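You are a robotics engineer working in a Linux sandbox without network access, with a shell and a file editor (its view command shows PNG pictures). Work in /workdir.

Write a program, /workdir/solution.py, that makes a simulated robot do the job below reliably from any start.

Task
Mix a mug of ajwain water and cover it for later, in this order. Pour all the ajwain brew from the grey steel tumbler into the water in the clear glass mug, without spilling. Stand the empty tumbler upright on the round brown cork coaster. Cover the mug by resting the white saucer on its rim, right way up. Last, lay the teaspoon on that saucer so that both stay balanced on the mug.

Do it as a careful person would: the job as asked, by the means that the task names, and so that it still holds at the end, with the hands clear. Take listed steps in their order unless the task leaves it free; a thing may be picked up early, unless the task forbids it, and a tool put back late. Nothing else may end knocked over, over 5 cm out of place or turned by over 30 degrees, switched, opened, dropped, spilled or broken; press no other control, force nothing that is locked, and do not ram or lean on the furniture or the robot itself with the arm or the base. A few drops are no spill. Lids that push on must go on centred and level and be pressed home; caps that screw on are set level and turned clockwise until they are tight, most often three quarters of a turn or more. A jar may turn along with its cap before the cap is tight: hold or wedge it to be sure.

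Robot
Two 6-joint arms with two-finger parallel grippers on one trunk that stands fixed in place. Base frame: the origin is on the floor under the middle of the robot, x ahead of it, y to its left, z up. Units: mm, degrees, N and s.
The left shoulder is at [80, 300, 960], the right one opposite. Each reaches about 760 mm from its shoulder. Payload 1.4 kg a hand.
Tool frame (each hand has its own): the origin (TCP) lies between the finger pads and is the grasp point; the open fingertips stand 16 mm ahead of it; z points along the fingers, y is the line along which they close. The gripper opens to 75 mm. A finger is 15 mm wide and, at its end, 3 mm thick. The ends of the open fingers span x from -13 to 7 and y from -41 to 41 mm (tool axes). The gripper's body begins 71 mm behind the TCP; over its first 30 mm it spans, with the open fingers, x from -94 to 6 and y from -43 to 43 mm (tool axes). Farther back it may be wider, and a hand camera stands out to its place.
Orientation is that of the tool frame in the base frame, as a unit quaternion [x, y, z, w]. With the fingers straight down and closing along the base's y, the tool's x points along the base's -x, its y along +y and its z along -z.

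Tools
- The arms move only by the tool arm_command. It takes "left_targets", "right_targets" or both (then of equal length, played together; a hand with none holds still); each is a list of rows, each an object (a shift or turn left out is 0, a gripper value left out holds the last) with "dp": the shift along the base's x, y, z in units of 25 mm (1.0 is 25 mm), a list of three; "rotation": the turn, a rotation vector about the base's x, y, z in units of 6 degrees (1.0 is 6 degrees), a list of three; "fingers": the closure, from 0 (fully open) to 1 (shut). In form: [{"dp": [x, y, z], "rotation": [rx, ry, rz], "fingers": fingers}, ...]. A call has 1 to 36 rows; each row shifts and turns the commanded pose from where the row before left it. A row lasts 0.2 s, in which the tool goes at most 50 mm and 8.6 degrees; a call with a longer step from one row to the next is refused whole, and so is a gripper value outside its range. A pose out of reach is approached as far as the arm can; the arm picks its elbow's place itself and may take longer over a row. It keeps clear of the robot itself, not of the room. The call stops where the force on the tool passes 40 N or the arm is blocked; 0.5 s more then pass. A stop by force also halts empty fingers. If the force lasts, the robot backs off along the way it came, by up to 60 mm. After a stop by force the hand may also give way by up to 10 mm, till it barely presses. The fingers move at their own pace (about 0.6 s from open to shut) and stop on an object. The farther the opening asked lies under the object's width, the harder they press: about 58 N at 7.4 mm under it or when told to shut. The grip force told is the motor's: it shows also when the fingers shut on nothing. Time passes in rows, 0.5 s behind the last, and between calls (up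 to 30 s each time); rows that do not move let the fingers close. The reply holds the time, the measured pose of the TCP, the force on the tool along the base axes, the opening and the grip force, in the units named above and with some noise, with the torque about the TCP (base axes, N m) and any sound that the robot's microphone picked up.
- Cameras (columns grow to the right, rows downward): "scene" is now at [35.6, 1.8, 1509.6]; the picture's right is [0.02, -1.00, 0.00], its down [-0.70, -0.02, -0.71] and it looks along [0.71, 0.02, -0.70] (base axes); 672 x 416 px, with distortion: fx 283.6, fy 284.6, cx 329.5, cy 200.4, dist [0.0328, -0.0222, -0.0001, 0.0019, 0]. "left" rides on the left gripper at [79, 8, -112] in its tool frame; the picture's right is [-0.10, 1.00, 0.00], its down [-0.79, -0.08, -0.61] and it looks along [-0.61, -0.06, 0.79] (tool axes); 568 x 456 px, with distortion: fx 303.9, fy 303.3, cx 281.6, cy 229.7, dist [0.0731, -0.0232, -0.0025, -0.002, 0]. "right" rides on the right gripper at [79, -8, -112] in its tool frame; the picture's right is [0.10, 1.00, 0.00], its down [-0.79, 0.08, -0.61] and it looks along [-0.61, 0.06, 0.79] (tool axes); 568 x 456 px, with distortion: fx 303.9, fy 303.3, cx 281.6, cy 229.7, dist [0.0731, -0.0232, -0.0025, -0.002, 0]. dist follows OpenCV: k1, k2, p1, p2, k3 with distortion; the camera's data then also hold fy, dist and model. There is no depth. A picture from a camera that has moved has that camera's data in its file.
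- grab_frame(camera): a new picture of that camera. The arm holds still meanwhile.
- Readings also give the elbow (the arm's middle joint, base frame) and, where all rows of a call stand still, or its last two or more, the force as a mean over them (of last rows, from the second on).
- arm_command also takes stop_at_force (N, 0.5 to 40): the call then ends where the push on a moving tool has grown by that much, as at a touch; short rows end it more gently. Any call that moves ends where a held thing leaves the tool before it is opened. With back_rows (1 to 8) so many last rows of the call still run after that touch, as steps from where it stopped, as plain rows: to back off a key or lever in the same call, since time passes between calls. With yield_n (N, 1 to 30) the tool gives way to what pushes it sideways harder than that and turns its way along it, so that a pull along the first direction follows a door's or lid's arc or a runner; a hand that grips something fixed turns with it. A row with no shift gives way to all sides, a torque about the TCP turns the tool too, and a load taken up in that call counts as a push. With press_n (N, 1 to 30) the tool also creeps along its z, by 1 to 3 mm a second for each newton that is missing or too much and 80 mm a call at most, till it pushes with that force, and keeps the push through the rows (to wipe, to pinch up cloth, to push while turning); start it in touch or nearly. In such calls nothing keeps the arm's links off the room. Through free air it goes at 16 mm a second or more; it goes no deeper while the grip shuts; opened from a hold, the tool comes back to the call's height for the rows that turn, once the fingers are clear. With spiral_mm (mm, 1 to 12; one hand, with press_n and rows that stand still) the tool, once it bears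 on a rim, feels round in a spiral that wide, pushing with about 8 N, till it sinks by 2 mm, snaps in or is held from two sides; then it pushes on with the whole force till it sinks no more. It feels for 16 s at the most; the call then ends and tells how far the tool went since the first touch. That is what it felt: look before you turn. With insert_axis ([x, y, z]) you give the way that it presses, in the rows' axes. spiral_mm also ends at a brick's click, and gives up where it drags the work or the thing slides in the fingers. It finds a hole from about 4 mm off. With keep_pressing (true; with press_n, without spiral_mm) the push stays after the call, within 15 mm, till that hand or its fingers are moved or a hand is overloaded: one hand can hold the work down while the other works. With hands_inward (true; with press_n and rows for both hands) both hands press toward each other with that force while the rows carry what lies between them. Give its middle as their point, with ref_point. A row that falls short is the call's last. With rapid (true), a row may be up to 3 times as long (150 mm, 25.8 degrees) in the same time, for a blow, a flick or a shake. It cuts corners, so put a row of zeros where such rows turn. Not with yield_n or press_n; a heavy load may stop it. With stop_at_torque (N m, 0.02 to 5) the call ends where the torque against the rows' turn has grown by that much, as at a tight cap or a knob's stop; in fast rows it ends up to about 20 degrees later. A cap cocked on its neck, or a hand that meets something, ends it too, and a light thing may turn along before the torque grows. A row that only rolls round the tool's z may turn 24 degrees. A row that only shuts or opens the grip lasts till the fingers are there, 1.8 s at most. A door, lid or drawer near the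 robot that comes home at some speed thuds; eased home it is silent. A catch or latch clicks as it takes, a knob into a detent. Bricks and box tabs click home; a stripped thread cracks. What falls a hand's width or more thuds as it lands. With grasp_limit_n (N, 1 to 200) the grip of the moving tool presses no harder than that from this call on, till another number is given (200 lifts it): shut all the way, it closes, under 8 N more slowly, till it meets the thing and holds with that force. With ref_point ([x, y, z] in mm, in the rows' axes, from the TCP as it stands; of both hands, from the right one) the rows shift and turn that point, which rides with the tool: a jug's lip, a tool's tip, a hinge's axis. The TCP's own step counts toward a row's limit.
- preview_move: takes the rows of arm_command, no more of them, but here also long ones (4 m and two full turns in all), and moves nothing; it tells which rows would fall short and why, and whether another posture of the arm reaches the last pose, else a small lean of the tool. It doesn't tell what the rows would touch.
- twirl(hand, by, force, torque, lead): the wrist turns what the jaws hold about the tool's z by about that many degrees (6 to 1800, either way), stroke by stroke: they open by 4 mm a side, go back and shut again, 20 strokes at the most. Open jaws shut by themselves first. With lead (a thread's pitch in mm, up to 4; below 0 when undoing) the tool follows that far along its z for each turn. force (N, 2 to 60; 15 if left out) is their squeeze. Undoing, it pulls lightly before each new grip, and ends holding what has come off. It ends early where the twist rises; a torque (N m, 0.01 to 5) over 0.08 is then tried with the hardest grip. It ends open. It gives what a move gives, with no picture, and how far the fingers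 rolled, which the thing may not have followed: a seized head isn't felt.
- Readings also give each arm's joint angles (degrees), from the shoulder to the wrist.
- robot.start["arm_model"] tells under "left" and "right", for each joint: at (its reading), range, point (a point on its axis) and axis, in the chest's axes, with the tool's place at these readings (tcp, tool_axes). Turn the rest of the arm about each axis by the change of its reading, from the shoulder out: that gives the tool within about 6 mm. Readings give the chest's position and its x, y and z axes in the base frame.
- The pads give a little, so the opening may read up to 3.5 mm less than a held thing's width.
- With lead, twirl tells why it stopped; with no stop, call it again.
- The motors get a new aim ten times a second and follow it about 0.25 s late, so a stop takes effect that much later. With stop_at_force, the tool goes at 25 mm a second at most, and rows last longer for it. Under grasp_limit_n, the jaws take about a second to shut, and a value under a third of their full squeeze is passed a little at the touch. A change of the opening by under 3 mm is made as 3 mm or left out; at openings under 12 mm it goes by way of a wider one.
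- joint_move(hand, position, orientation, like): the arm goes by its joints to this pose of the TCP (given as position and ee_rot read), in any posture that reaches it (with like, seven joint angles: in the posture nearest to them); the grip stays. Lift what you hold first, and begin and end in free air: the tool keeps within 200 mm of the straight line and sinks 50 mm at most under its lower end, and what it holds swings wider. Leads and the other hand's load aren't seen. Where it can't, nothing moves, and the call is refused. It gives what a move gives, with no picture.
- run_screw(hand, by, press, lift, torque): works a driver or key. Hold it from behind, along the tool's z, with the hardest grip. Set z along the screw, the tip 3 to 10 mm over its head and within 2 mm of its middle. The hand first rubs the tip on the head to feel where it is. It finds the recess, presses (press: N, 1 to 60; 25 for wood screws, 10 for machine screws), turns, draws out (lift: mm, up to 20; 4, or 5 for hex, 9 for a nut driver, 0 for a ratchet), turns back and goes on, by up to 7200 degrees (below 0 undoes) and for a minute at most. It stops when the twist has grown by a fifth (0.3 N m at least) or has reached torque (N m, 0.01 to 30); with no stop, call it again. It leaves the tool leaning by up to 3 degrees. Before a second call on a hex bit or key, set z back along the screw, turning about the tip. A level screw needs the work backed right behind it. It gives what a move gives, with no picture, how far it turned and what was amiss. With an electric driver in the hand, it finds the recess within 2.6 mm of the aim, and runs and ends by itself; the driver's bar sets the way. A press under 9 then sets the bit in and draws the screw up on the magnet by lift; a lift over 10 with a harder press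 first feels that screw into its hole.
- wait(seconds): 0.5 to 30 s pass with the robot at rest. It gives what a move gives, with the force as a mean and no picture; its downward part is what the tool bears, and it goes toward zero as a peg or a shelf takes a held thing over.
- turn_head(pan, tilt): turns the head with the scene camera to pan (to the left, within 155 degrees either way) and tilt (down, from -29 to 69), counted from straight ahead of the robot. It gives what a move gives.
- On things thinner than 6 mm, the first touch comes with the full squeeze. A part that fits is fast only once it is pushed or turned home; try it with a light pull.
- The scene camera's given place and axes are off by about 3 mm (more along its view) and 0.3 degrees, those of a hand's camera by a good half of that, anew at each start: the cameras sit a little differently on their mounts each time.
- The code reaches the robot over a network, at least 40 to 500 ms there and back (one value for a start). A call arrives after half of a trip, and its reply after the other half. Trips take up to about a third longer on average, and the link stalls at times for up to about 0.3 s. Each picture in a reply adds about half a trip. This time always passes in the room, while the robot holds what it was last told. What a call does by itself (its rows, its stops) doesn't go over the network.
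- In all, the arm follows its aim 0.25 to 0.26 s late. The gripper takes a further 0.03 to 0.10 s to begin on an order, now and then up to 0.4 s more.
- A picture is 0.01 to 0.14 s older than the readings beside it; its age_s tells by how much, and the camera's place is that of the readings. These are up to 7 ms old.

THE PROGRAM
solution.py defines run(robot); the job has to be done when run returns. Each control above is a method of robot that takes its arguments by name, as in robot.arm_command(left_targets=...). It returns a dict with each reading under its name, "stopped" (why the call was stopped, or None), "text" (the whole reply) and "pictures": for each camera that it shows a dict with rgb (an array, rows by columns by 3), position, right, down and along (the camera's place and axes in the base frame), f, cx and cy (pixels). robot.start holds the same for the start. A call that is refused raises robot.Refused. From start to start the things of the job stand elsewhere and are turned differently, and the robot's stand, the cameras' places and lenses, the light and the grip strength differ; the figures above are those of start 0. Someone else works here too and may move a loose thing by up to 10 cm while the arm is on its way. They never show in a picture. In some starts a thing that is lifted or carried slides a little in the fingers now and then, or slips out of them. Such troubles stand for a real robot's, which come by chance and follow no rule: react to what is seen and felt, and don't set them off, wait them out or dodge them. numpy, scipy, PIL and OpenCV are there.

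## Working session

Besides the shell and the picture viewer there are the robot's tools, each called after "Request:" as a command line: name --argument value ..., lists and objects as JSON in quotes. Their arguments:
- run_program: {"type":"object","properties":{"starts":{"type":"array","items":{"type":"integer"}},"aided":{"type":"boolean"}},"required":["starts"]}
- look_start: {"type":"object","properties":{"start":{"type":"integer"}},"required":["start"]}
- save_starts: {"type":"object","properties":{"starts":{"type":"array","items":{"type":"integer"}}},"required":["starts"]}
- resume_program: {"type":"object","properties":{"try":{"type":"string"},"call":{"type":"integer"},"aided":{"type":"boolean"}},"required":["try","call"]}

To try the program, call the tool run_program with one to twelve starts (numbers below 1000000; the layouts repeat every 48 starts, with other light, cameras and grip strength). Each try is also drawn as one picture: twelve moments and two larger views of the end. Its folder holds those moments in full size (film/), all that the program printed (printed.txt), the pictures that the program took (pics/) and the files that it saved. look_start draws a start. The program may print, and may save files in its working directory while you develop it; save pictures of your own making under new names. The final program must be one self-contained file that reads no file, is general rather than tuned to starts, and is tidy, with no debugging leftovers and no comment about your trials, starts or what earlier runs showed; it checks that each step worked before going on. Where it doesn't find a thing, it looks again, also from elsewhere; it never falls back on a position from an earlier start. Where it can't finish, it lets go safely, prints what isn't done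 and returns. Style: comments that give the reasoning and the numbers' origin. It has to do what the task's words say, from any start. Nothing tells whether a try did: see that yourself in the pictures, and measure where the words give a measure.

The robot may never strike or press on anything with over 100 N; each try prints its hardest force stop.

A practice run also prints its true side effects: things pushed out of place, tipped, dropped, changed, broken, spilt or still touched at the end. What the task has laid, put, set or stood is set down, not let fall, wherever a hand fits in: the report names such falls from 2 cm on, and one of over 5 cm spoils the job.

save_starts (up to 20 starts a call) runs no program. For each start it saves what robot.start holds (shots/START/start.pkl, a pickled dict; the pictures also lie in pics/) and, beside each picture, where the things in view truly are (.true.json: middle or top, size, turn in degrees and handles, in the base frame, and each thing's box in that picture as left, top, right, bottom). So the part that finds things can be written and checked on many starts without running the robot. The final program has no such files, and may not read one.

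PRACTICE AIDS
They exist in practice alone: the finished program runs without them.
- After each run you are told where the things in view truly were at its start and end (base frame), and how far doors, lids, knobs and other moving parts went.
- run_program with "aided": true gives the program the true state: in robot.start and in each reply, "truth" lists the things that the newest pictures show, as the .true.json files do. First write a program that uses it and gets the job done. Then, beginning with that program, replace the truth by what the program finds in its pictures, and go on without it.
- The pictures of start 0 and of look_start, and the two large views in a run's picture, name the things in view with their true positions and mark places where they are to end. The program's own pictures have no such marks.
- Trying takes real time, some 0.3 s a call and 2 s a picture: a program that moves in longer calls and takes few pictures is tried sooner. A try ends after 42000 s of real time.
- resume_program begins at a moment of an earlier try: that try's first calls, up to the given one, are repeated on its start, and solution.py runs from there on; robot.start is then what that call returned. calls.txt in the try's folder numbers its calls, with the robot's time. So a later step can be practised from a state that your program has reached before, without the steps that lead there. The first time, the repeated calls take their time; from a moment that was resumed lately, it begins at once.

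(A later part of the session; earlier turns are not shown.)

View /workdir/dev/m1.png

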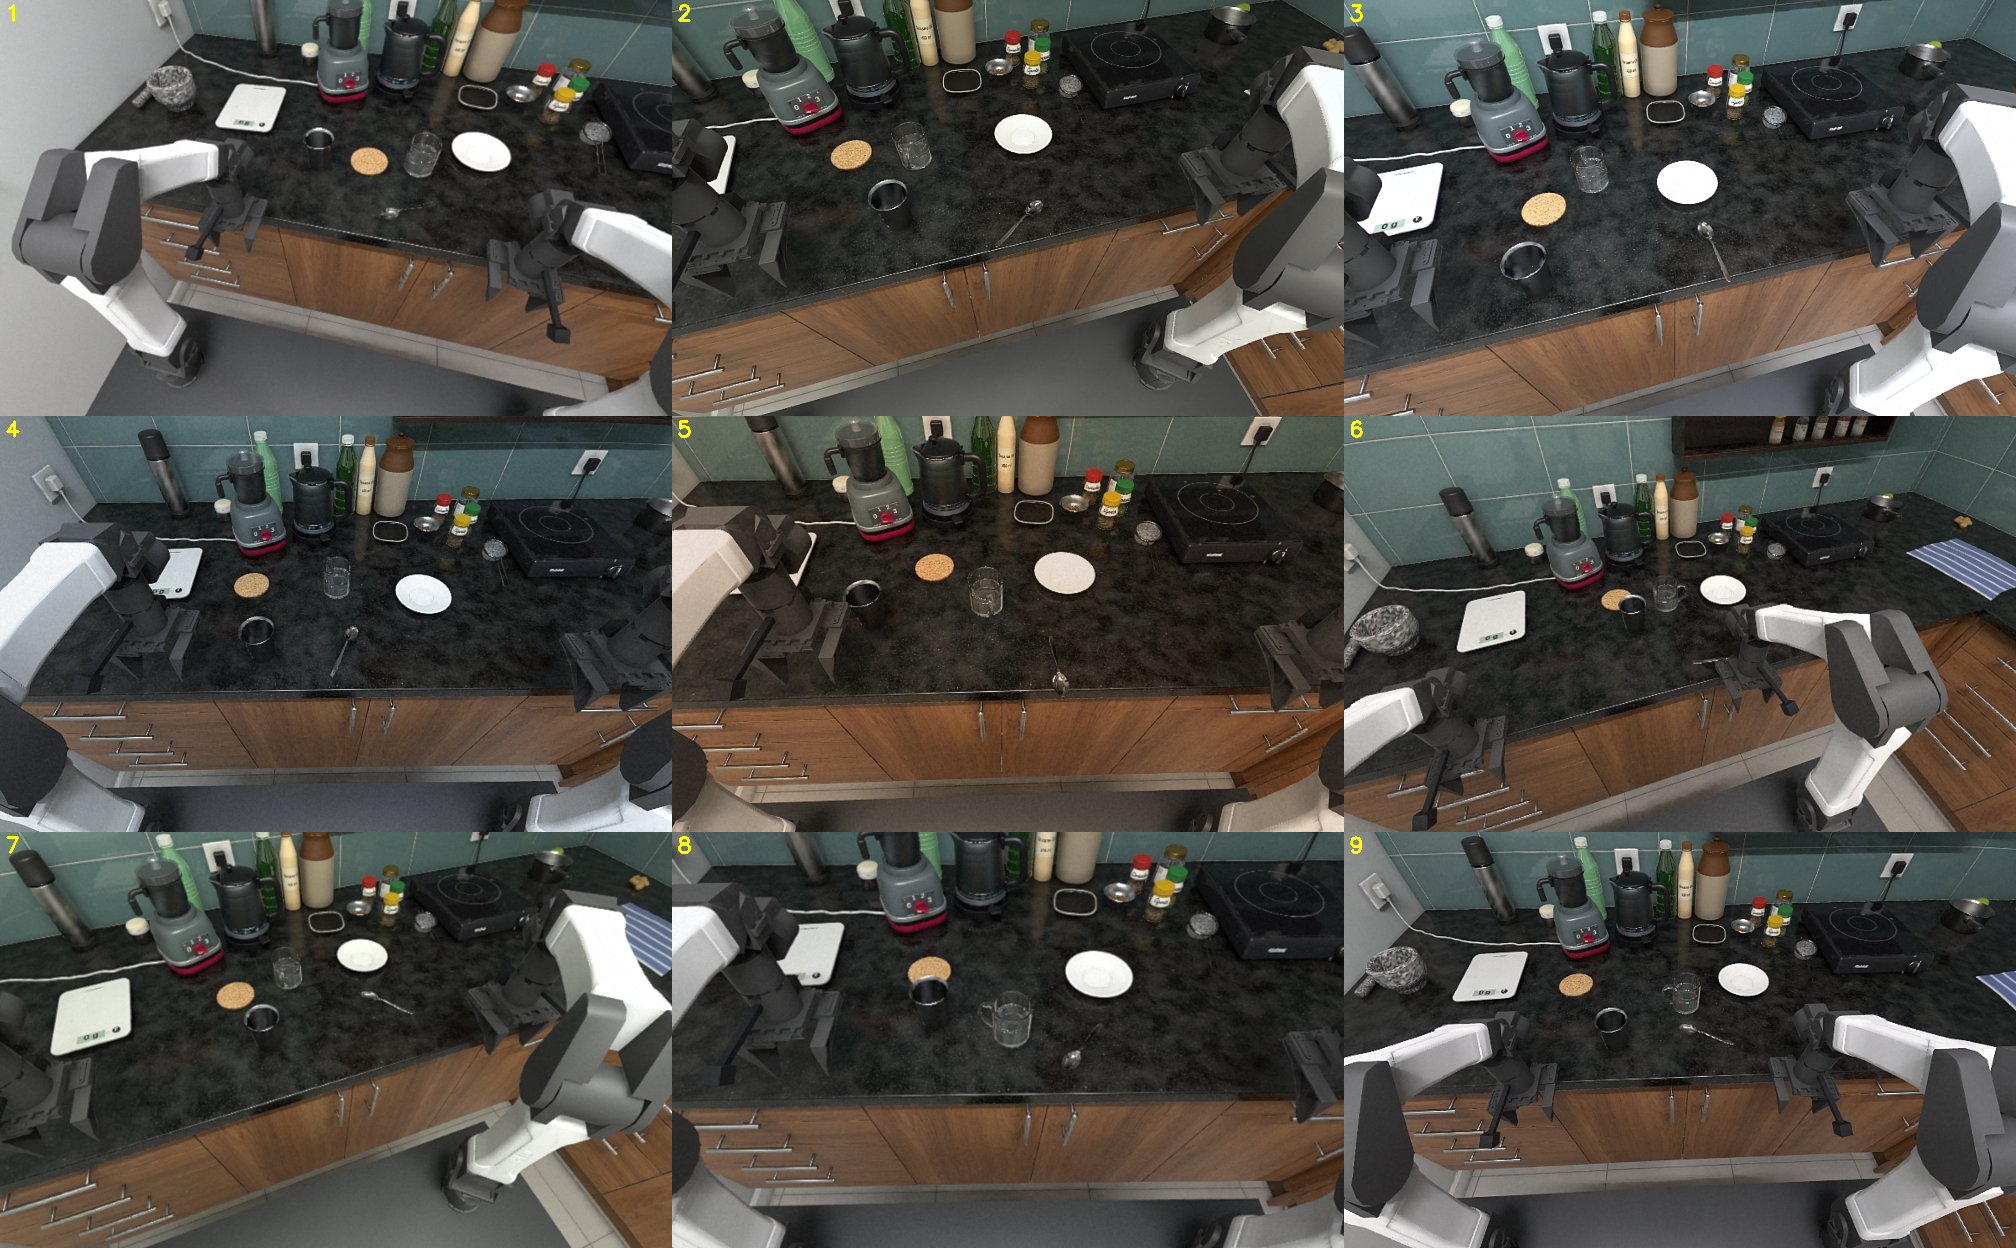

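View /workdir/dev/z.png

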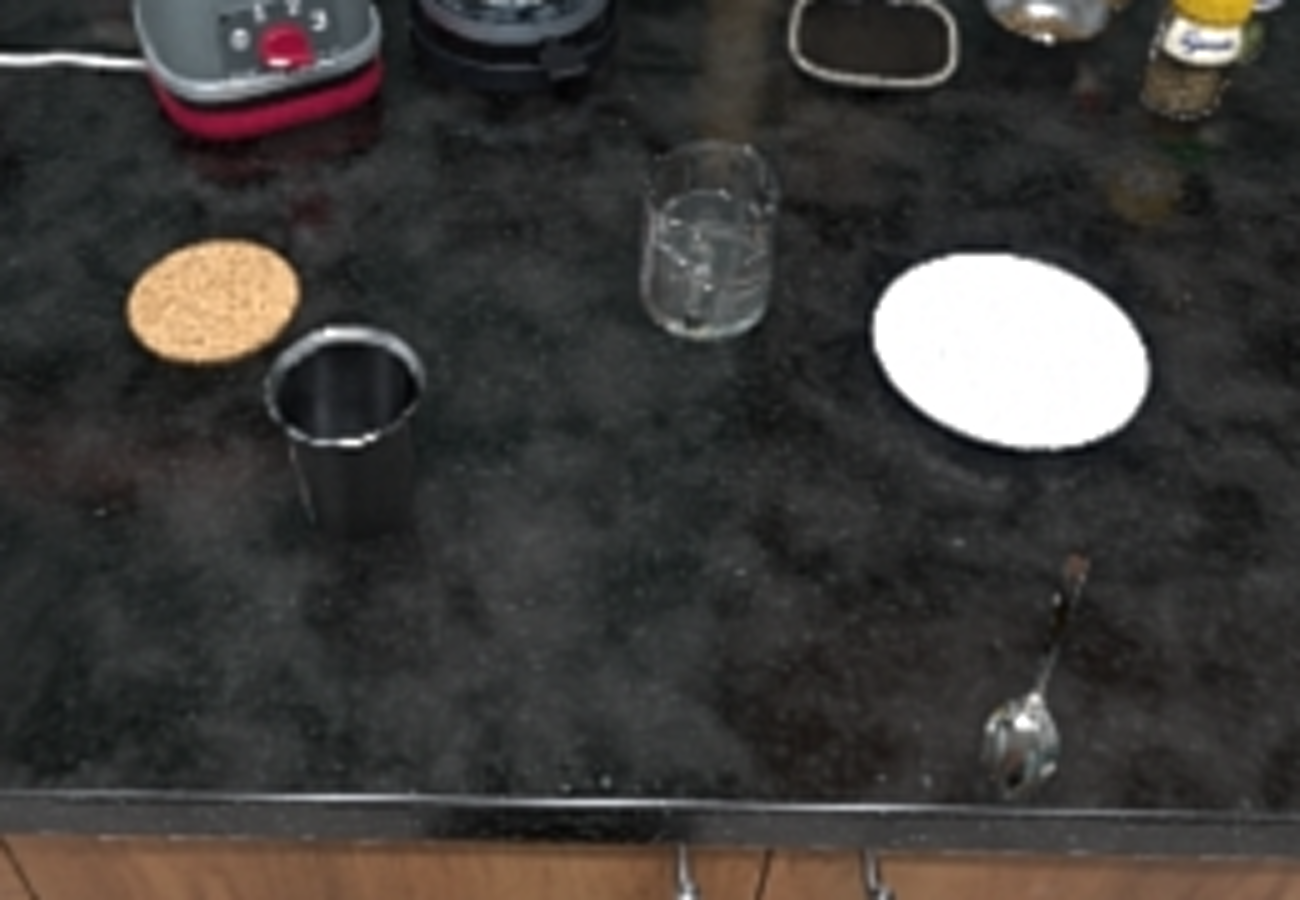

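```bash
cd /workdir; cat > dev/base.py <<'E'
import numpy as np, cv2, time
from scipy.spatial.transform import Rotation as Rot
from scipy.optimize import least_squares
UP=np.array([0,0,1.])
def rv(v): return Rot.from_rotvec(np.asarray(v,float)).as_matrix()
def logR(R): return Rot.from_matrix(R).as_rotvec()
def tool_R(az,pitch,roll=0):
    """fingers point along azimuth az, pitch below horizontal; roll 0: camera underneath / toward the robot"""
    a,t=np.radians([az,pitch])
    z=np.array([np.cos(a)*np.cos(t),np.sin(a)*np.cos(t),-np.sin(t)])
    y=np.array([-np.sin(a),np.cos(a),0])
    return np.column_stack([np.cross(y,z),y,z])@rv([0,0,np.radians(roll)])
class Kin:
    def __init__(s,m,chest):
        k=[0,1,3,4,5,6]
        s.at=np.array(m['at'])[k]; s.rng=np.array(m['range'])[k]
        s.pt=np.array(m['point'])[k]+chest; s.ax=np.array(m['axis'])[k]
        s.ax/=np.linalg.norm(s.ax,axis=1)[:,None]
        s.p0=np.array(m['tcp'])+chest; s.R0=Rot.from_matrix(np.array(m['tool_axes']).T).as_matrix()
    def fk(s,q,full=False):
        R=np.eye(3);t=np.zeros(3);P=[];A=[]
        for i in range(6):
            P.append(R@s.pt[i]+t);A.append(R@s.ax[i])
            Ri=cv2.Rodrigues(s.ax[i]*np.radians(q[i]-s.at[i]))[0]
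            t=t+R@(s.pt[i]-Ri@s.pt[i]);R=R@Ri
        p=R@s.p0+t
        return (p,R@s.R0,np.array(P),np.array(A)) if full else (p,R@s.R0)
    def ik(s,p,R,q0,it=40,margin=0):
        q=np.array(q0,float)
        for _ in range(it):
            pp,RR,P,A=s.fk(q,True)
            e=np.r_[p-pp,200*cv2.Rodrigues(R@RR.T)[0].ravel()]
            if np.abs(e).max()<0.05: break
            J=np.vstack([np.cross(A,pp-P).T,200*A.T])
            d=np.degrees(np.linalg.solve(J.T@J+30*np.eye(6),J.T@e))
            d*=min(1,25/np.abs(d).max())
            q=np.clip(q+d,s.rng[:,0]+margin,s.rng[:,1]-margin)
        return q,np.linalg.norm(e)
E
cat > dev/e1.py <<'E'
def pose(r,h): return np.array(r[h+'_position']),Rot.from_quat(r[h+'_ee_rot']).as_matrix()
def run(robot):
    import pickle
    log=[]
    def L(tag,r):
        log.append((tag,r)); print('==',tag, list(r.get('pictures',{}).keys())); print(r['text'][:1500] if len(log)<8 else (r['clock'],r['left_position'],r['right_position'],r['left_joint angles'],r['right_joint angles'],r['stopped']))
        return r
    s=robot.start
    print(s.keys())
    r=L('up',robot.arm_command(left_targets=[{'dp':[0,0,1]}]*2))
    r=L('zero',robot.arm_command(left_targets=[{'dp':[0,0,0]}]*2))
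    r=L('zero',robot.arm_command(left_targets=[{'dp':[0,0,0]}]*2))
    r=L('down',robot.arm_command(left_targets=[{'dp':[0,0,-1]}]*2))
    r=L('prev',robot.preview_move(left_targets=[{'dp':[30,0,0]}]))
    r=L('grab',robot.grab_frame(camera='left'))
    def jm(h,p,R):
        try:
            r=L('jm %s %s'%(h,p),robot.joint_move(hand=h,position=list(map(float,p)),orientation=list(map(float,Rot.from_matrix(R).as_quat()))))
        except robot.Refused as e:
            print('refused',e)
    # look at the tumbler from the side
    jm('left',[400,220,1080],tool_R(-45,60))
    L('grab',robot.grab_frame(camera='left'));L('grab',robot.grab_frame(camera='scene'))
    jm('left',[440,165,1000],tool_R(-45,40))
    L('grab',robot.grab_frame(camera='left'));L('grab',robot.grab_frame(camera='scene'))
    jm('left',[440,165,975],tool_R(-45,35))
    L('grab',robot.grab_frame(camera='left'));L('grab',robot.grab_frame(camera='scene'))
    jm('right',[420,-300,1080],tool_R(10,70))
    L('grab',robot.grab_frame(camera='right'))
    jm('right',[490,-270,970],tool_R(10,42))
    L('grab',robot.grab_frame(camera='right'));L('grab',robot.grab_frame(camera='scene'))
    jm('right',[490,-270,1060],tool_R(10,42))
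    jm('right',[560,-150,1000],tool_R(35,42))
    L('grab',robot.grab_frame(camera='right'));L('grab',robot.grab_frame(camera='scene'))
    jm('right',[420,-150,1100],tool_R(70,35))
    jm('left',[450,60,1120],tool_R(-20,35))
    L('grab',robot.grab_frame(camera='right'));L('grab',robot.grab_frame(camera='scene'))
    jm('right',[330,-120,1100],tool_R(85,40))
    L('grab',robot.grab_frame(camera='right'));L('grab',robot.grab_frame(camera='scene'))
    pickle.dump(log,open('log.pkl','wb'))
E
cat dev/base.py dev/e1.py > solution.py
```

```text
(no output)
```

Request:
run_program --starts '[0]' --aided true

```text
start 0: the program crashed; ended at 7 s after 8 calls; force stops 0; side effects: none; picture: runs/004_start0/film.png
truly, at the start (base frame, mm): steel tumbler middle [496.0, 105.0, 957.0], turned -104.0 degrees; glass mug middle [638.0, -82.0, 955.0], turned 169.0 degrees; coaster middle [643.0, 210.0, 913.0], turned -127.0 degrees; saucer middle [598.0, -252.0, 920.0], turned -147.0 degrees; rim of the glass mug top [653.0, -85.0, 1000.0], turned -23.0 degrees; teaspoon middle [401.0, -230.0, 918.0], turned 153.0 degrees; kitchen scale tare button middle [628.0, 409.0, 929.0], slid to -0.0 (shut 0.0, open 2.0)
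truly, at the end (base frame, mm): steel tumbler middle [496.0, 105.0, 957.0], turned -104.0 degrees; glass mug middle [638.0, -82.0, 955.0], turned 169.0 degrees; coaster middle [643.0, 210.0, 913.0], turned -127.0 degrees; saucer middle [598.0, -252.0, 920.0], turned -147.0 degrees; rim of the glass mug top [653.0, -85.0, 1000.0], turned -23.0 degrees; teaspoon middle [401.0, -230.0, 918.0], turned 153.0 degrees; grinder dial middle [802.0, 181.0, 982.0], turned to 0.0 degrees (shut 0.0, open 144.0); kitchen scale middle [710.0, 470.0, 919.0], turned -86.0 degrees
truly, parts that move: kitchen scale tare button slides from 0 (shut) to 2 (open) mm: -0 at the start, -0 to -0 on the way, -0 at the end; top drawer slides from 0 (shut) to 475 (open) mm: 0 at the start, 0 to 0 on the way, 0 at the end; grinder dial turns from 0 (shut) to 144 (open) degrees: 0 at the start, 0 to 0 on the way, 0 at the end
0.3, 2.9]
left_ft_torque: [-0.03, 0.07, 0.03]
left_grip_width: 75.0
left_grip_force: 0.0
left_joint angles: [0.3, 4.7, 0.0, 99.0, 76.3, 89.6, -0.2]
left_elbow: [102.1, 299.8, 1223.0]
right_position: [234.9, -460.5, 1034.7]
right_ee_rot: [0.005, 1.0, 0.001, -0.004]
right_wrist_force: [0.2, -0.8, -0.4]
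right_ft_torque: [-0.03, -0.02, 0.01]
right_grip_width: 75.0
right_grip_force: 0.0
right_joint angles: [-36.2, 1.4, 0.0, 90.8, 88.3, 90.2, -35.6]
right_elbow: [81.0, -315.9, 1224.2]
left joints allow a turn about the tool's z of: [120.0, -120.0]
chest position: [-0.1, 0.1, 960.0]
chest axes: [[1.0, 0.0, 0.0], [0.0, 1.0, 0.0], [0.0, 0.0, 1.0]]
head pan, tilt: [1.3, 44.6]
== prev []
left hand would fall short: row 1 (row 1: joint 4 at its end (1 is at the shoulder); short by 612.0 mm and 0.0 degrees; no clear posture reaches the last pose from here)
== grab ['left']
taken
== jm left [400, 220, 1080] []
clock: 6.7
left_position: [398.4, 221.3, 1078.1]
left_ee_rot: [0.367, 0.894, -0.096, 0.238]
left_wrist_force: [-5.5, 0.5, -5.9]
left_ft_torque: [0.02, -0.01, 0.03]
left_grip_width: 75.0
left_grip_force: 0.1
left_joint angles: [8.9, 5.0, 0.0, 78.2, 71.9, 73.3, -32.0]
left_elbow: [103.0, 292.8, 1223.0]
right_position: [234.8, -460.6, 1034.7]
right_ee_rot: [0.005, 1.0, 0.001, -0.004]
right_wrist_force: [-0.4, -0.1, 0.3]
right_ft_torque: [-0.03, -0.01, -0.05]
right_grip_width: 75.0
right_grip_force: 0.0
right_joint angles: [-36.2, 1.4, 0.0, 90.8, 88.3, 90.2, -35.6]
right_elbow: [81.0, -315.9, 1224.2]
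chest position: [-0.1, 0.1, 960.0]
chest axes: [[1.0, 0.0, 0.0], [0.0, 1.0, 0.0], [0.0, 0.0, 1.0]]
head pan, tilt: [1.3, 44.6]
== grab ['left']
Traceback (most recent call last):
  File "solution.py", line 61, in run
    L('grab',robot.grab_frame(camera='left'));L('grab',robot.grab_frame(camera='scene'))
    ~^^^^^^^^^^^^^^^^^^^^^^^^^^^^^^^^^^^^^^^^
  File "solution.py", line 44, in L
    log.append((tag,r)); print('==',tag, list(r.get('pictures',{}).keys())); print(r['text'][:1500] if len(log)<8 else (r['clock'],r['left_position'],r['right_position'],r['left_joint angles'],r['right_joint angles'],r['stopped']))
                                                                                                                        ~^^^^^^^^^
KeyError: 'clock'
```

```bash
cd /workdir; ls -R runs/004_start0; cat runs/004_start0/calls.txt; grep -v '^right\|^chest\|^head' runs/004_start0/printed.txt | head -80
```

```text
runs/004_start0:
calls.txt
film
film.png
pics
printed.txt
solution.py

runs/004_start0/film:
00_0s.png
01_0s.png
02_0s.png
03_5s.png
04_5s.png
05_5s.png
06_5s.png
07_5s.png
08_5s.png
09_7s.png
10_7s.png
11_7s.png

runs/004_start0/pics:
000_left.json
000_left.png
000_right.json
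000_right.png
000_scene.json
000_scene.png
006_left.json
006_left.png
009_left.json
009_left.png
1 0.9 s arm_command
2 2.1 s arm_command
3 3.4 s arm_command
4 4.6 s arm_command
5 4.9 s preview_move
6 5.2 s grab_frame
7 6.7 s joint_move
8 7.0 s grab_frame
dict_keys(['stopped', 'text', 'clock', 'left_position', 'left_ee_rot', 'left_wrist_force', 'left_ft_torque', 'left_grip_width', 'left_grip_force', 'left_joint angles', 'left_elbow', 'right_position', 'right_ee_rot', 'right_wrist_force', 'right_ft_torque', 'right_grip_width', 'right_grip_force', 'right_joint angles', 'right_elbow', 'chest position', 'chest axes', 'head pan, tilt', 'truth', 'pictures', 'arm_model'])
== up []
clock: 0.9
left_position: [305.8, 297.6, 1033.2]
left_ee_rot: [0.004, 1.0, -0.003, 0.002]
left_wrist_force: [-0.7, -0.1, -0.8]
left_ft_torque: [0.01, -0.03, -0.02]
left_grip_width: 75.0
left_grip_force: 0.0
left_joint angles: [0.4, 4.8, 0.0, 87.4, 87.6, 89.6, -0.2]
left_elbow: [102.1, 299.8, 1223.0]
left hand out of reach, approached as far as the arm can: row 1 (row 1: joint 4 at its end (1 is at the shoulder); short by 24.0 mm and 0.0 degrees)
left joints allow a turn about the tool's z of: [120.0, -120.0]
== zero []
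clock: 2.1
left_position: [305.9, 297.6, 1033.2]
left_ee_rot: [0.004, 1.0, -0.003, 0.002]
left_wrist_force: [0.3, 0.8, -1.4]
left_mean force: [-1.08, 0.18, -0.98]
left_ft_torque: [0.01, 0.0, -0.01]
left_grip_width: 75.0
left_grip_force: 0.1
left_joint angles: [0.4, 4.8, 0.0, 87.4, 87.6, 89.6, -0.2]
left_elbow: [102.1, 299.8, 1223.0]
left joints allow a turn about the tool's z of: [120.0, -120.0]
== zero []
clock: 3.4
left_position: [305.9, 297.6, 1033.2]
left_ee_rot: [0.004, 1.0, -0.003, 0.002]
left_wrist_force: [-0.7, 0.5, -0.8]
left_mean force: [-0.74, -0.32, -1.26]
left_ft_torque: [0.03, -0.02, -0.03]
left_grip_width: 75.0
left_grip_force: 0.0
left_joint angles: [0.4, 4.8, 0.0, 87.4, 87.6, 89.6, -0.2]
left_elbow: [102.1, 299.8, 1223.0]
left joints allow a turn about the tool's z of: [120.0, -120.0]
== down []
clock: 4.6
left_position: [309.9, 297.9, 982.9]
left_ee_rot: [0.004, 1.0, -0.003, 0.0]
left_wrist_force: [3.6, -0.3, 2.9]
left_ft_torque: [-0.03, 0.07, 0.03]
left_grip_width: 75.0
left_grip_force: 0.0
left_joint angles: [0.3, 4.7, 0.0, 99.0, 76.3, 89.6, -0.2]
left_elbow: [102.1, 299.8, 1223.0]
left joints allow a turn about the tool's z of: [120.0, -120.0]
== prev []
left hand would fall short: row 1 (row 1: joint 4 at its end (1 is at the shoulder); short by 612.0 mm and 0.0 degrees; no clear posture reaches the last pose from here)
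== grab ['left']
taken
== jm left [400, 220, 1080] []
clock: 6.7
left_position: [398.4, 221.3, 1078.1]
left_ee_rot: [0.367, 0.894, -0.096, 0.238]
left_wrist_force: [-5.5, 0.5, -5.9]
left_ft_torque: [0.02, -0.01, 0.03]
left_grip_width: 75.0
left_grip_force: 0.1
left_joint angles: [8.9, 5.0, 0.0, 78.2, 71.9, 73.3, -32.0]
left_elbow: [103.0, 292.8, 1223.0]
== grab ['left']
Traceback (most recent call last):
  File "solution.py", line 61, in run
    L('grab',robot.grab_frame(camera='left'));L('grab',robot.grab_frame(camera='scene'))
    ~^^^^^^^^^^^^^^^^^^^^^^^^^^^^^^^^^^^^^^^^
  File "solution.py", line 44, in L
    log.append((tag,r)); print('==',tag, list(r.get('pictures',{}).keys())); print(r['text'][:1500] if len(log)<8 else (r['clock'],r['left_position'],r['right_position'],r['left_joint angles'],r['right_joint angles'],r['stopped']))
                                                                                                                        ~^^^^^^^^^
KeyError: 'clock'
```

```bash
cd /workdir; python3 - <<'E'
s=open('dev/e1.py').read()
s=s.replace("print(r['text'][:1500] if len(log)<8 else (r['clock'],r['left_position'],r['right_position'],r['left_joint angles'],r['right_joint angles'],r['stopped']))","print([r.get(k) for k in ('clock','left_position','right_position','left_joint angles','right_joint angles','stopped')] if 'clock' in r else list(r.keys()))")
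a=s.index("    r=L('up'"); b=s.index("    def jm")
s=s[:a]+s[b:]
open('dev/e1.py','w').write(s)
E
cat dev/base.py dev/e1.py > solution.py
```

```text
(no output)
```

Request:
run_program --starts '[0]' --aided true

```text
start 0: the program ran to its end; ended at 21 s after 25 calls; force stops 0; side effects: none; picture: runs/005_start0/film.png
truly, at the start (base frame, mm): steel tumbler middle [496.0, 105.0, 957.0], turned -104.0 degrees; glass mug middle [638.0, -82.0, 955.0], turned 169.0 degrees; coaster middle [643.0, 210.0, 913.0], turned -127.0 degrees; saucer middle [598.0, -252.0, 920.0], turned -147.0 degrees; rim of the glass mug top [653.0, -85.0, 1000.0], turned -23.0 degrees; teaspoon middle [401.0, -230.0, 918.0], turned 153.0 degrees; kitchen scale tare button middle [628.0, 409.0, 929.0], slid to -0.0 (shut 0.0, open 2.0)
truly, at the end (base frame, mm): steel tumbler middle [496.0, 105.0, 957.0], turned -104.0 degrees; glass mug middle [638.0, -82.0, 955.0], turned 169.0 degrees; coaster middle [643.0, 210.0, 913.0], turned -127.0 degrees; saucer middle [545.0, -269.0, 920.0], turned -149.0 degrees; rim of the glass mug top [653.0, -85.0, 1000.0], turned -23.0 degrees; teaspoon middle [401.0, -230.0, 918.0], turned 153.0 degrees; grinder dial middle [802.0, 181.0, 982.0], turned to 0.0 degrees (shut 0.0, open 144.0); kettle switch middle [843.0, 2.0, 948.0], turned to 0.0 degrees (shut 0.0, open 14.0); kitchen scale tare button middle [628.0, 409.0, 929.0], slid to -0.0 (shut 0.0, open 2.0)
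truly, parts that move: kitchen scale tare button slides from 0 (shut) to 2 (open) mm: -0 at the start, -0 to -0 on the way, -0 at the end; grinder dial turns from 0 (shut) to 144 (open) degrees: 0 at the start, 0 to 0 on the way, 0 at the end; kettle switch turns from 0 (shut) to 14 (open) degrees: 0 at the start, 0 to 0 on the way, 0 at the end; kettle lid turns from 0 (shut) to 82 (open) degrees: -0 at the start, -0 to -0 on the way, -0 at the end
== jm left [440, 165, 1000] []
[3.5, [442.6, 167.2, 999.4], [234.9, -460.5, 1034.7], [11.6, -0.7, 0.0, 111.4, 24.7, 65.7, -23.0], [-36.2, 1.4, 0.0, 90.8, 88.3, 90.2, -35.6], None]
== grab ['left']
['stopped', 'text', 'taken', 'truth', 'pictures']
== grab ['scene']
['stopped', 'text', 'taken', 'truth', 'pictures']
== jm left [440, 165, 975] []
[5.6, [440.6, 164.7, 973.3], [234.9, -460.5, 1034.7], [10.9, -2.0, 0.0, 121.6, 11.5, 63.1, -21.5], [-36.2, 1.4, 0.0, 90.8, 88.3, 90.2, -35.6], None]
== grab ['left']
['stopped', 'text', 'taken', 'truth', 'pictures']
== grab ['scene']
['stopped', 'text', 'taken', 'truth', 'pictures']
== jm right [420, -300, 1080] []
[8.0, [440.8, 164.8, 973.3], [418.0, -301.4, 1081.3], [10.9, -2.0, 0.0, 121.6, 11.5, 63.1, -21.5], [-0.5, 15.3, 0.0, 63.2, 81.8, 86.8, -10.3], None]
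== grab ['right']
['stopped', 'text', 'taken', 'truth', 'pictures']
== jm right [490, -270, 970] []
[10.1, [440.7, 164.6, 973.2], [492.0, -272.8, 969.0], [10.9, -2.0, 0.0, 121.6, 11.5, 63.1, -21.5], [2.1, 4.4, 0.0, 113.0, 15.2, 84.5, -5.5], None]
== grab ['right']
['stopped', 'text', 'taken', 'truth', 'pictures']
== grab ['scene']
['stopped', 'text', 'taken', 'truth', 'pictures']
== jm right [490, -270, 1060] []
[12.3, [440.6, 164.7, 973.1], [491.2, -271.7, 1055.1], [10.9, -2.0, 0.0, 121.7, 11.4, 63.1, -21.5], [2.2, 3.1, 0.0, 94.7, 34.9, 84.5, -5.4], None]
== jm right [560, -150, 1000] []
[13.6, [440.6, 164.9, 973.1], [556.4, -153.1, 997.9], [10.9, -2.0, 0.0, 121.7, 11.4, 63.1, -21.5], [12.7, 23.8, 0.0, 81.3, 29.9, 74.1, -15.1], None]
== grab ['right']
['stopped', 'text', 'taken', 'truth', 'pictures']
== grab ['scene']
['stopped', 'text', 'taken', 'truth', 'pictures']
== jm right [420, -150, 1100] []
[15.9, [440.4, 164.5, 973.0], [421.6, -149.4, 1101.8], [10.9, -2.0, 0.0, 121.7, 11.4, 63.1, -21.5], [8.2, 4.3, 0.0, 83.3, 57.4, 44.0, -46.8], None]
== jm left [450, 60, 1120] []
[17.4, [448.5, 60.2, 1118.7], [419.6, -149.8, 1099.4], [35.2, 5.6, 0.0, 82.0, 38.1, 102.0, 8.5], [8.2, 4.5, 0.0, 83.3, 58.1, 44.0, -46.9], None]
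== grab ['right']
['stopped', 'text', 'taken', 'truth', 'pictures']
== grab ['scene']
['stopped', 'text', 'taken', 'truth', 'pictures']
== jm right [330, -120, 1100] []
[19.5, [449.1, 60.4, 1120.9], [332.0, -118.8, 1101.7], [35.3, 5.9, 0.0, 81.2, 38.6, 102.3, 8.6], [17.1, -3.1, 0.0, 87.3, 70.8, 44.3, -57.2], None]
== grab ['right']
['stopped', 'text', 'taken', 'truth', 'pictures']
== grab ['scene']
['stopped', 'text', 'taken', 'truth', 'pictures']
```

```bash
cd /workdir; ls runs; ls runs/005_start0 runs/005_start0/pics; cat runs/005_start0/printed.txt
```

```text
004_start0
005_start0
runs/005_start0:
calls.txt
film
film.png
log.pkl
pics
printed.txt
solution.py

runs/005_start0/pics:
000_left.json
000_left.png
000_right.json
000_right.png
000_scene.json
000_scene.png
002_left.json
002_left.png
003_scene.json
003_scene.png
005_left.json
005_left.png
006_scene.json
006_scene.png
008_left.json
008_left.png
009_scene.json
009_scene.png
011_right.json
011_right.png
013_right.json
013_right.png
014_scene.json
014_scene.png
017_right.json
017_right.png
018_scene.json
018_scene.png
021_right.json
021_right.png
022_scene.json
022_scene.png
024_right.json
024_right.png
025_scene.json
025_scene.png
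dict_keys(['stopped', 'text', 'clock', 'left_position', 'left_ee_rot', 'left_wrist_force', 'left_ft_torque', 'left_grip_width', 'left_grip_force', 'left_joint angles', 'left_elbow', 'right_position', 'right_ee_rot', 'right_wrist_force', 'right_ft_torque', 'right_grip_width', 'right_grip_force', 'right_joint angles', 'right_elbow', 'chest position', 'chest axes', 'head pan, tilt', 'truth', 'pictures', 'arm_model'])
== jm left [400, 220, 1080] []
[1.1, [398.3, 221.4, 1078.7], [234.9, -460.5, 1034.7], [8.8, 5.4, 0.0, 77.6, 72.5, 73.1, -32.2], [-36.2, 1.4, 0.0, 90.8, 88.3, 90.2, -35.6], None]
== grab ['left']
['stopped', 'text', 'taken', 'truth', 'pictures']
== grab ['scene']
['stopped', 'text', 'taken', 'truth', 'pictures']
== jm left [440, 165, 1000] []
[3.5, [442.6, 167.2, 999.4], [234.9, -460.5, 1034.7], [11.6, -0.7, 0.0, 111.4, 24.7, 65.7, -23.0], [-36.2, 1.4, 0.0, 90.8, 88.3, 90.2, -35.6], None]
== grab ['left']
['stopped', 'text', 'taken', 'truth', 'pictures']
== grab ['scene']
['stopped', 'text', 'taken', 'truth', 'pictures']
== jm left [440, 165, 975] []
[5.6, [440.6, 164.7, 973.3], [234.9, -460.5, 1034.7], [10.9, -2.0, 0.0, 121.6, 11.5, 63.1, -21.5], [-36.2, 1.4, 0.0, 90.8, 88.3, 90.2, -35.6], None]
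== grab ['left']
['stopped', 'text', 'taken', 'truth', 'pictures']
== grab ['scene']
['stopped', 'text', 'taken', 'truth', 'pictures']
== jm right [420, -300, 1080] []
[8.0, [440.8, 164.8, 973.3], [418.0, -301.4, 1081.3], [10.9, -2.0, 0.0, 121.6, 11.5, 63.1, -21.5], [-0.5, 15.3, 0.0, 63.2, 81.8, 86.8, -10.3], None]
== grab ['right']
['stopped', 'text', 'taken', 'truth', 'pictures']
== jm right [490, -270, 970] []
[10.1, [440.7, 164.6, 973.2], [492.0, -272.8, 969.0], [10.9, -2.0, 0.0, 121.6, 11.5, 63.1, -21.5], [2.1, 4.4, 0.0, 113.0, 15.2, 84.5, -5.5], None]
== grab ['right']
['stopped', 'text', 'taken', 'truth', 'pictures']
== grab ['scene']
['stopped', 'text', 'taken', 'truth', 'pictures']
== jm right [490, -270, 1060] []
[12.3, [440.6, 164.7, 973.1], [491.2, -271.7, 1055.1], [10.9, -2.0, 0.0, 121.7, 11.4, 63.1, -21.5], [2.2, 3.1, 0.0, 94.7, 34.9, 84.5, -5.4], None]
== jm right [560, -150, 1000] []
[13.6, [440.6, 164.9, 973.1], [556.4, -153.1, 997.9], [10.9, -2.0, 0.0, 121.7, 11.4, 63.1, -21.5], [12.7, 23.8, 0.0, 81.3, 29.9, 74.1, -15.1], None]
== grab ['right']
['stopped', 'text', 'taken', 'truth', 'pictures']
== grab ['scene']
['stopped', 'text', 'taken', 'truth', 'pictures']
== jm right [420, -150, 1100] []
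[15.9, [440.4, 164.5, 973.0], [421.6, -149.4, 1101.8], [10.9, -2.0, 0.0, 121.7, 11.4, 63.1, -21.5], [8.2, 4.3, 0.0, 83.3, 57.4, 44.0, -46.8], None]
== jm left [450, 60, 1120] []
[17.4, [448.5, 60.2, 1118.7], [419.6, -149.8, 1099.4], [35.2, 5.6, 0.0, 82.0, 38.1, 102.0, 8.5], [8.2, 4.5, 0.0, 83.3, 58.1, 44.0, -46.9], None]
== grab ['right']
['stopped', 'text', 'taken', 'truth', 'pictures']
== grab ['scene']
['stopped', 'text', 'taken', 'truth', 'pictures']
== jm right [330, -120, 1100] []
[19.5, [449.1, 60.4, 1120.9], [332.0, -118.8, 1101.7], [35.3, 5.9, 0.0, 81.2, 38.6, 102.3, 8.6], [17.1, -3.1, 0.0, 87.3, 70.8, 44.3, -57.2], None]
== grab ['right']
['stopped', 'text', 'taken', 'truth', 'pictures']
== grab ['scene']
['stopped', 'text', 'taken', 'truth', 'pictures']
```

```bash
cd /workdir; cat > dev/tile.py <<'E'
import cv2,sys,numpy as np,os
out,n,sc=sys.argv[1],int(sys.argv[2]),float(sys.argv[3])
ims=[]
for f in sys.argv[4:]:
    im=cv2.imread(f)
    if sc!=1: im=cv2.resize(im,None,fx=sc,fy=sc,interpolation=cv2.INTER_CUBIC if sc>1 else cv2.INTER_AREA)
    cv2.putText(im,os.path.basename(f)[:-4],(5,18),0,0.55,(0,255,255),1)
    ims.append(im)
h=max(i.shape[0] for i in ims);w=max(i.shape[1] for i in ims)
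ims=[cv2.copyMakeBorder(i,0,h-i.shape[0],0,w-i.shape[1],0) for i in ims]
while len(ims)%n: ims.append(np.zeros_like(ims[0]))
cv2.imwrite(out,np.vstack([np.hstack(ims[i:i+n]) for i in range(0,len(ims),n)]))
E
P=runs/005_start0/pics; python3 dev/tile.py dev/t.png 3 1 $P/002_left.png $P/005_left.png $P/008_left.png $P/011_right.png $P/013_right.png $P/017_right.png $P/021_right.png $P/024_right.png $P/025_scene.png
```

```text
(no output)
```

View /workdir/dev/t.png

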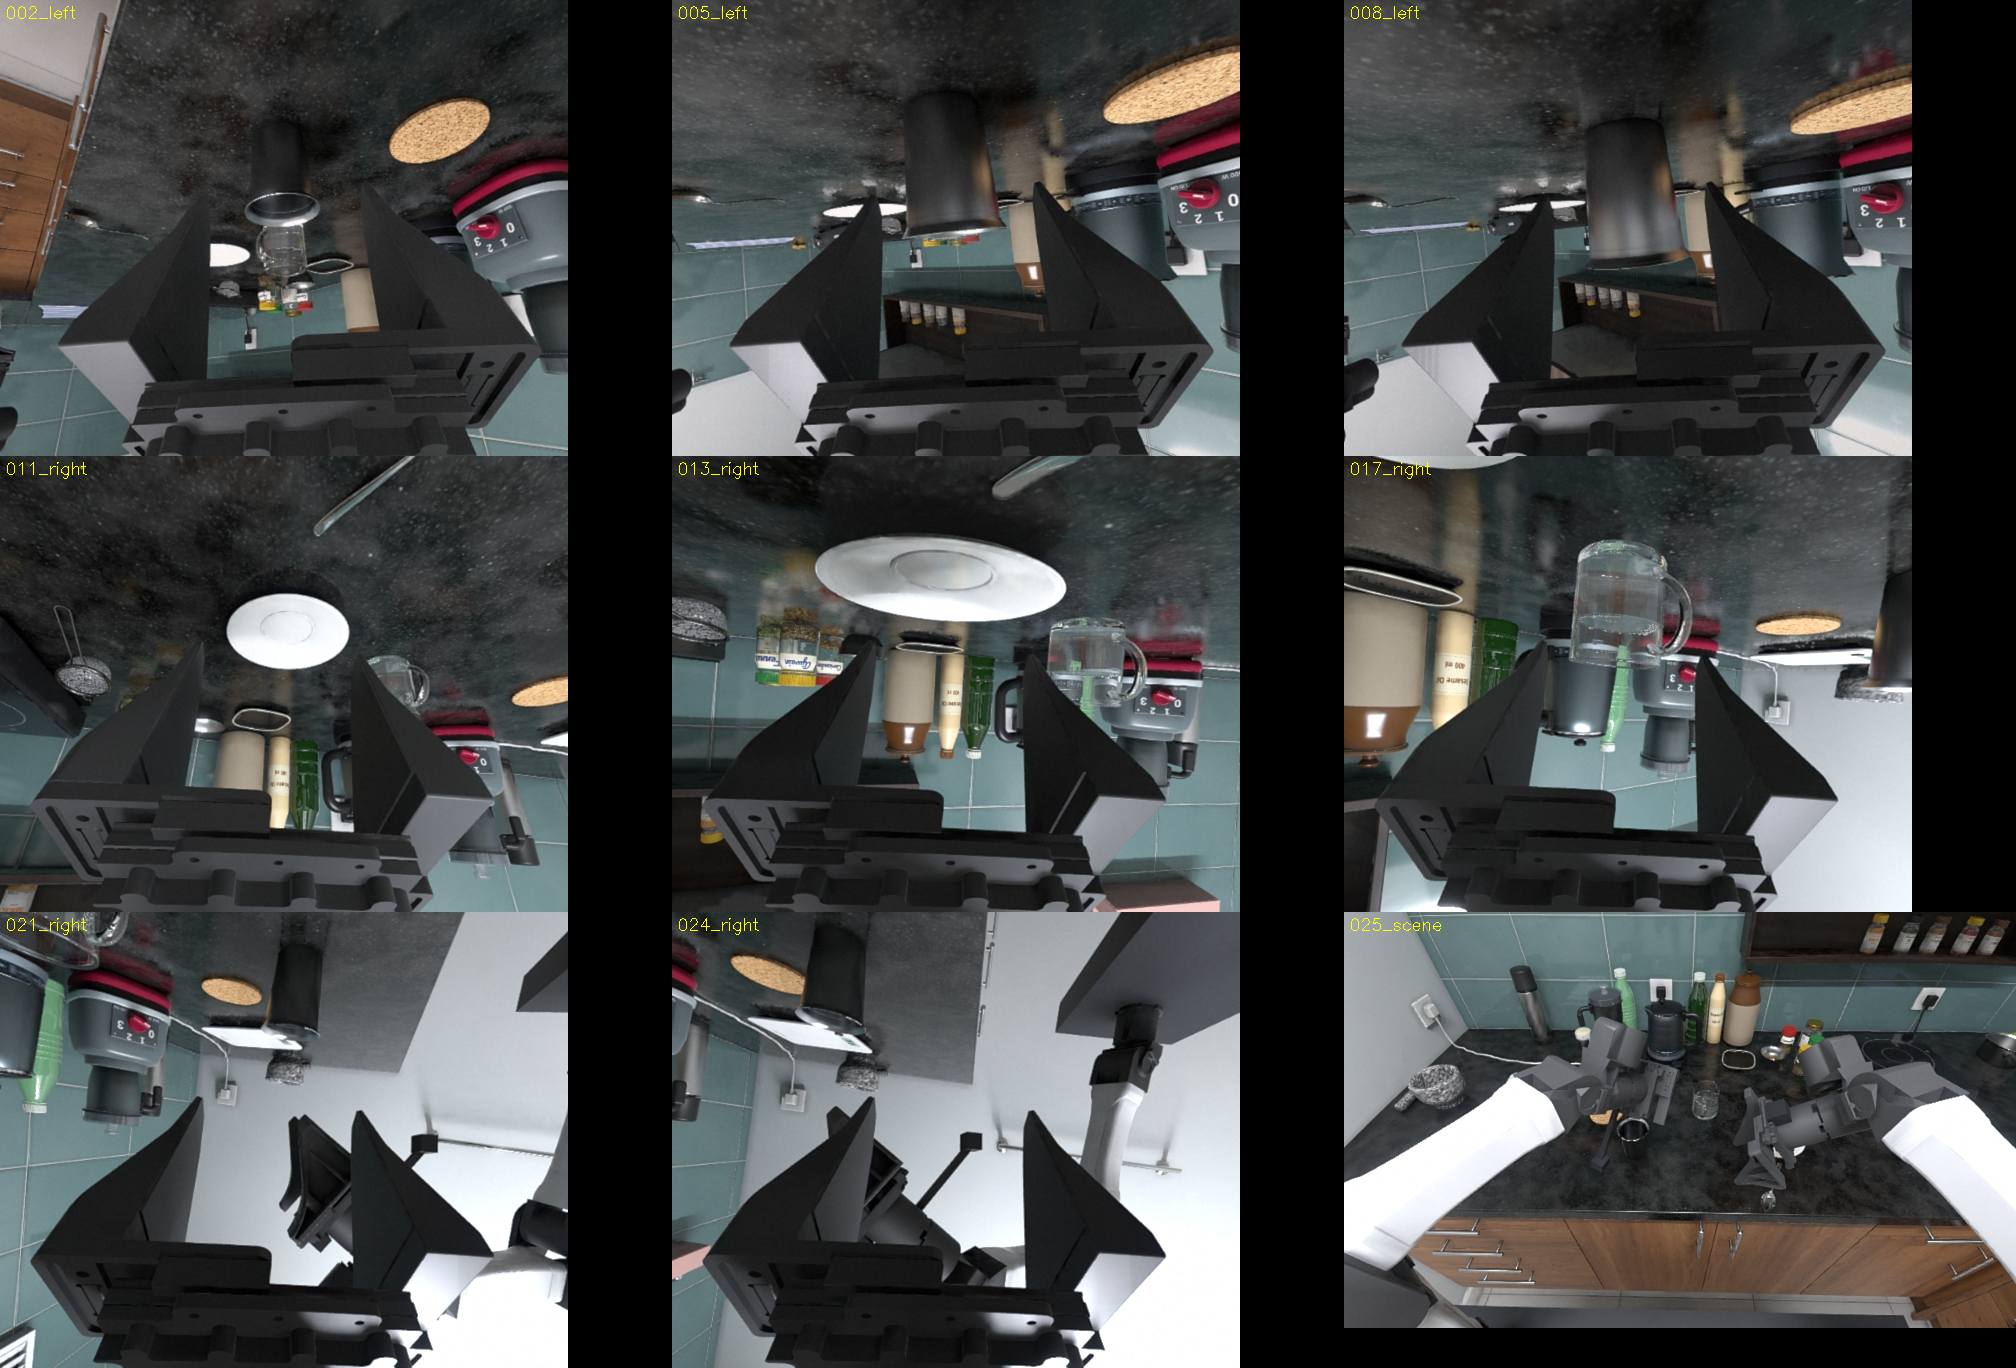

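```bash
cd /workdir; python3 - <<'E'
import cv2,numpy as np
P='runs/005_start0/pics/'
def crop(f,x0,y0,x1,y1,s,g=0.6):
    im=cv2.imread(P+f)[y0:y1,x0:x1]
    im=(255*(im/255.)**g).astype(np.uint8)
    return cv2.resize(im,None,fx=s,fy=s,interpolation=cv2.INTER_CUBIC)
a=crop('008_left.png',200,100,400,300,4)
b=crop('021_right.png',260,170,460,370,4)
c=crop('017_right.png',190,50,390,250,4,1)
d=crop('002_left.png',190,100,390,300,4)
cv2.imwrite('dev/t.png',np.vstack([np.hstack([a,b]),np.hstack([c,d])]))
E
```

```text
(no output)
```

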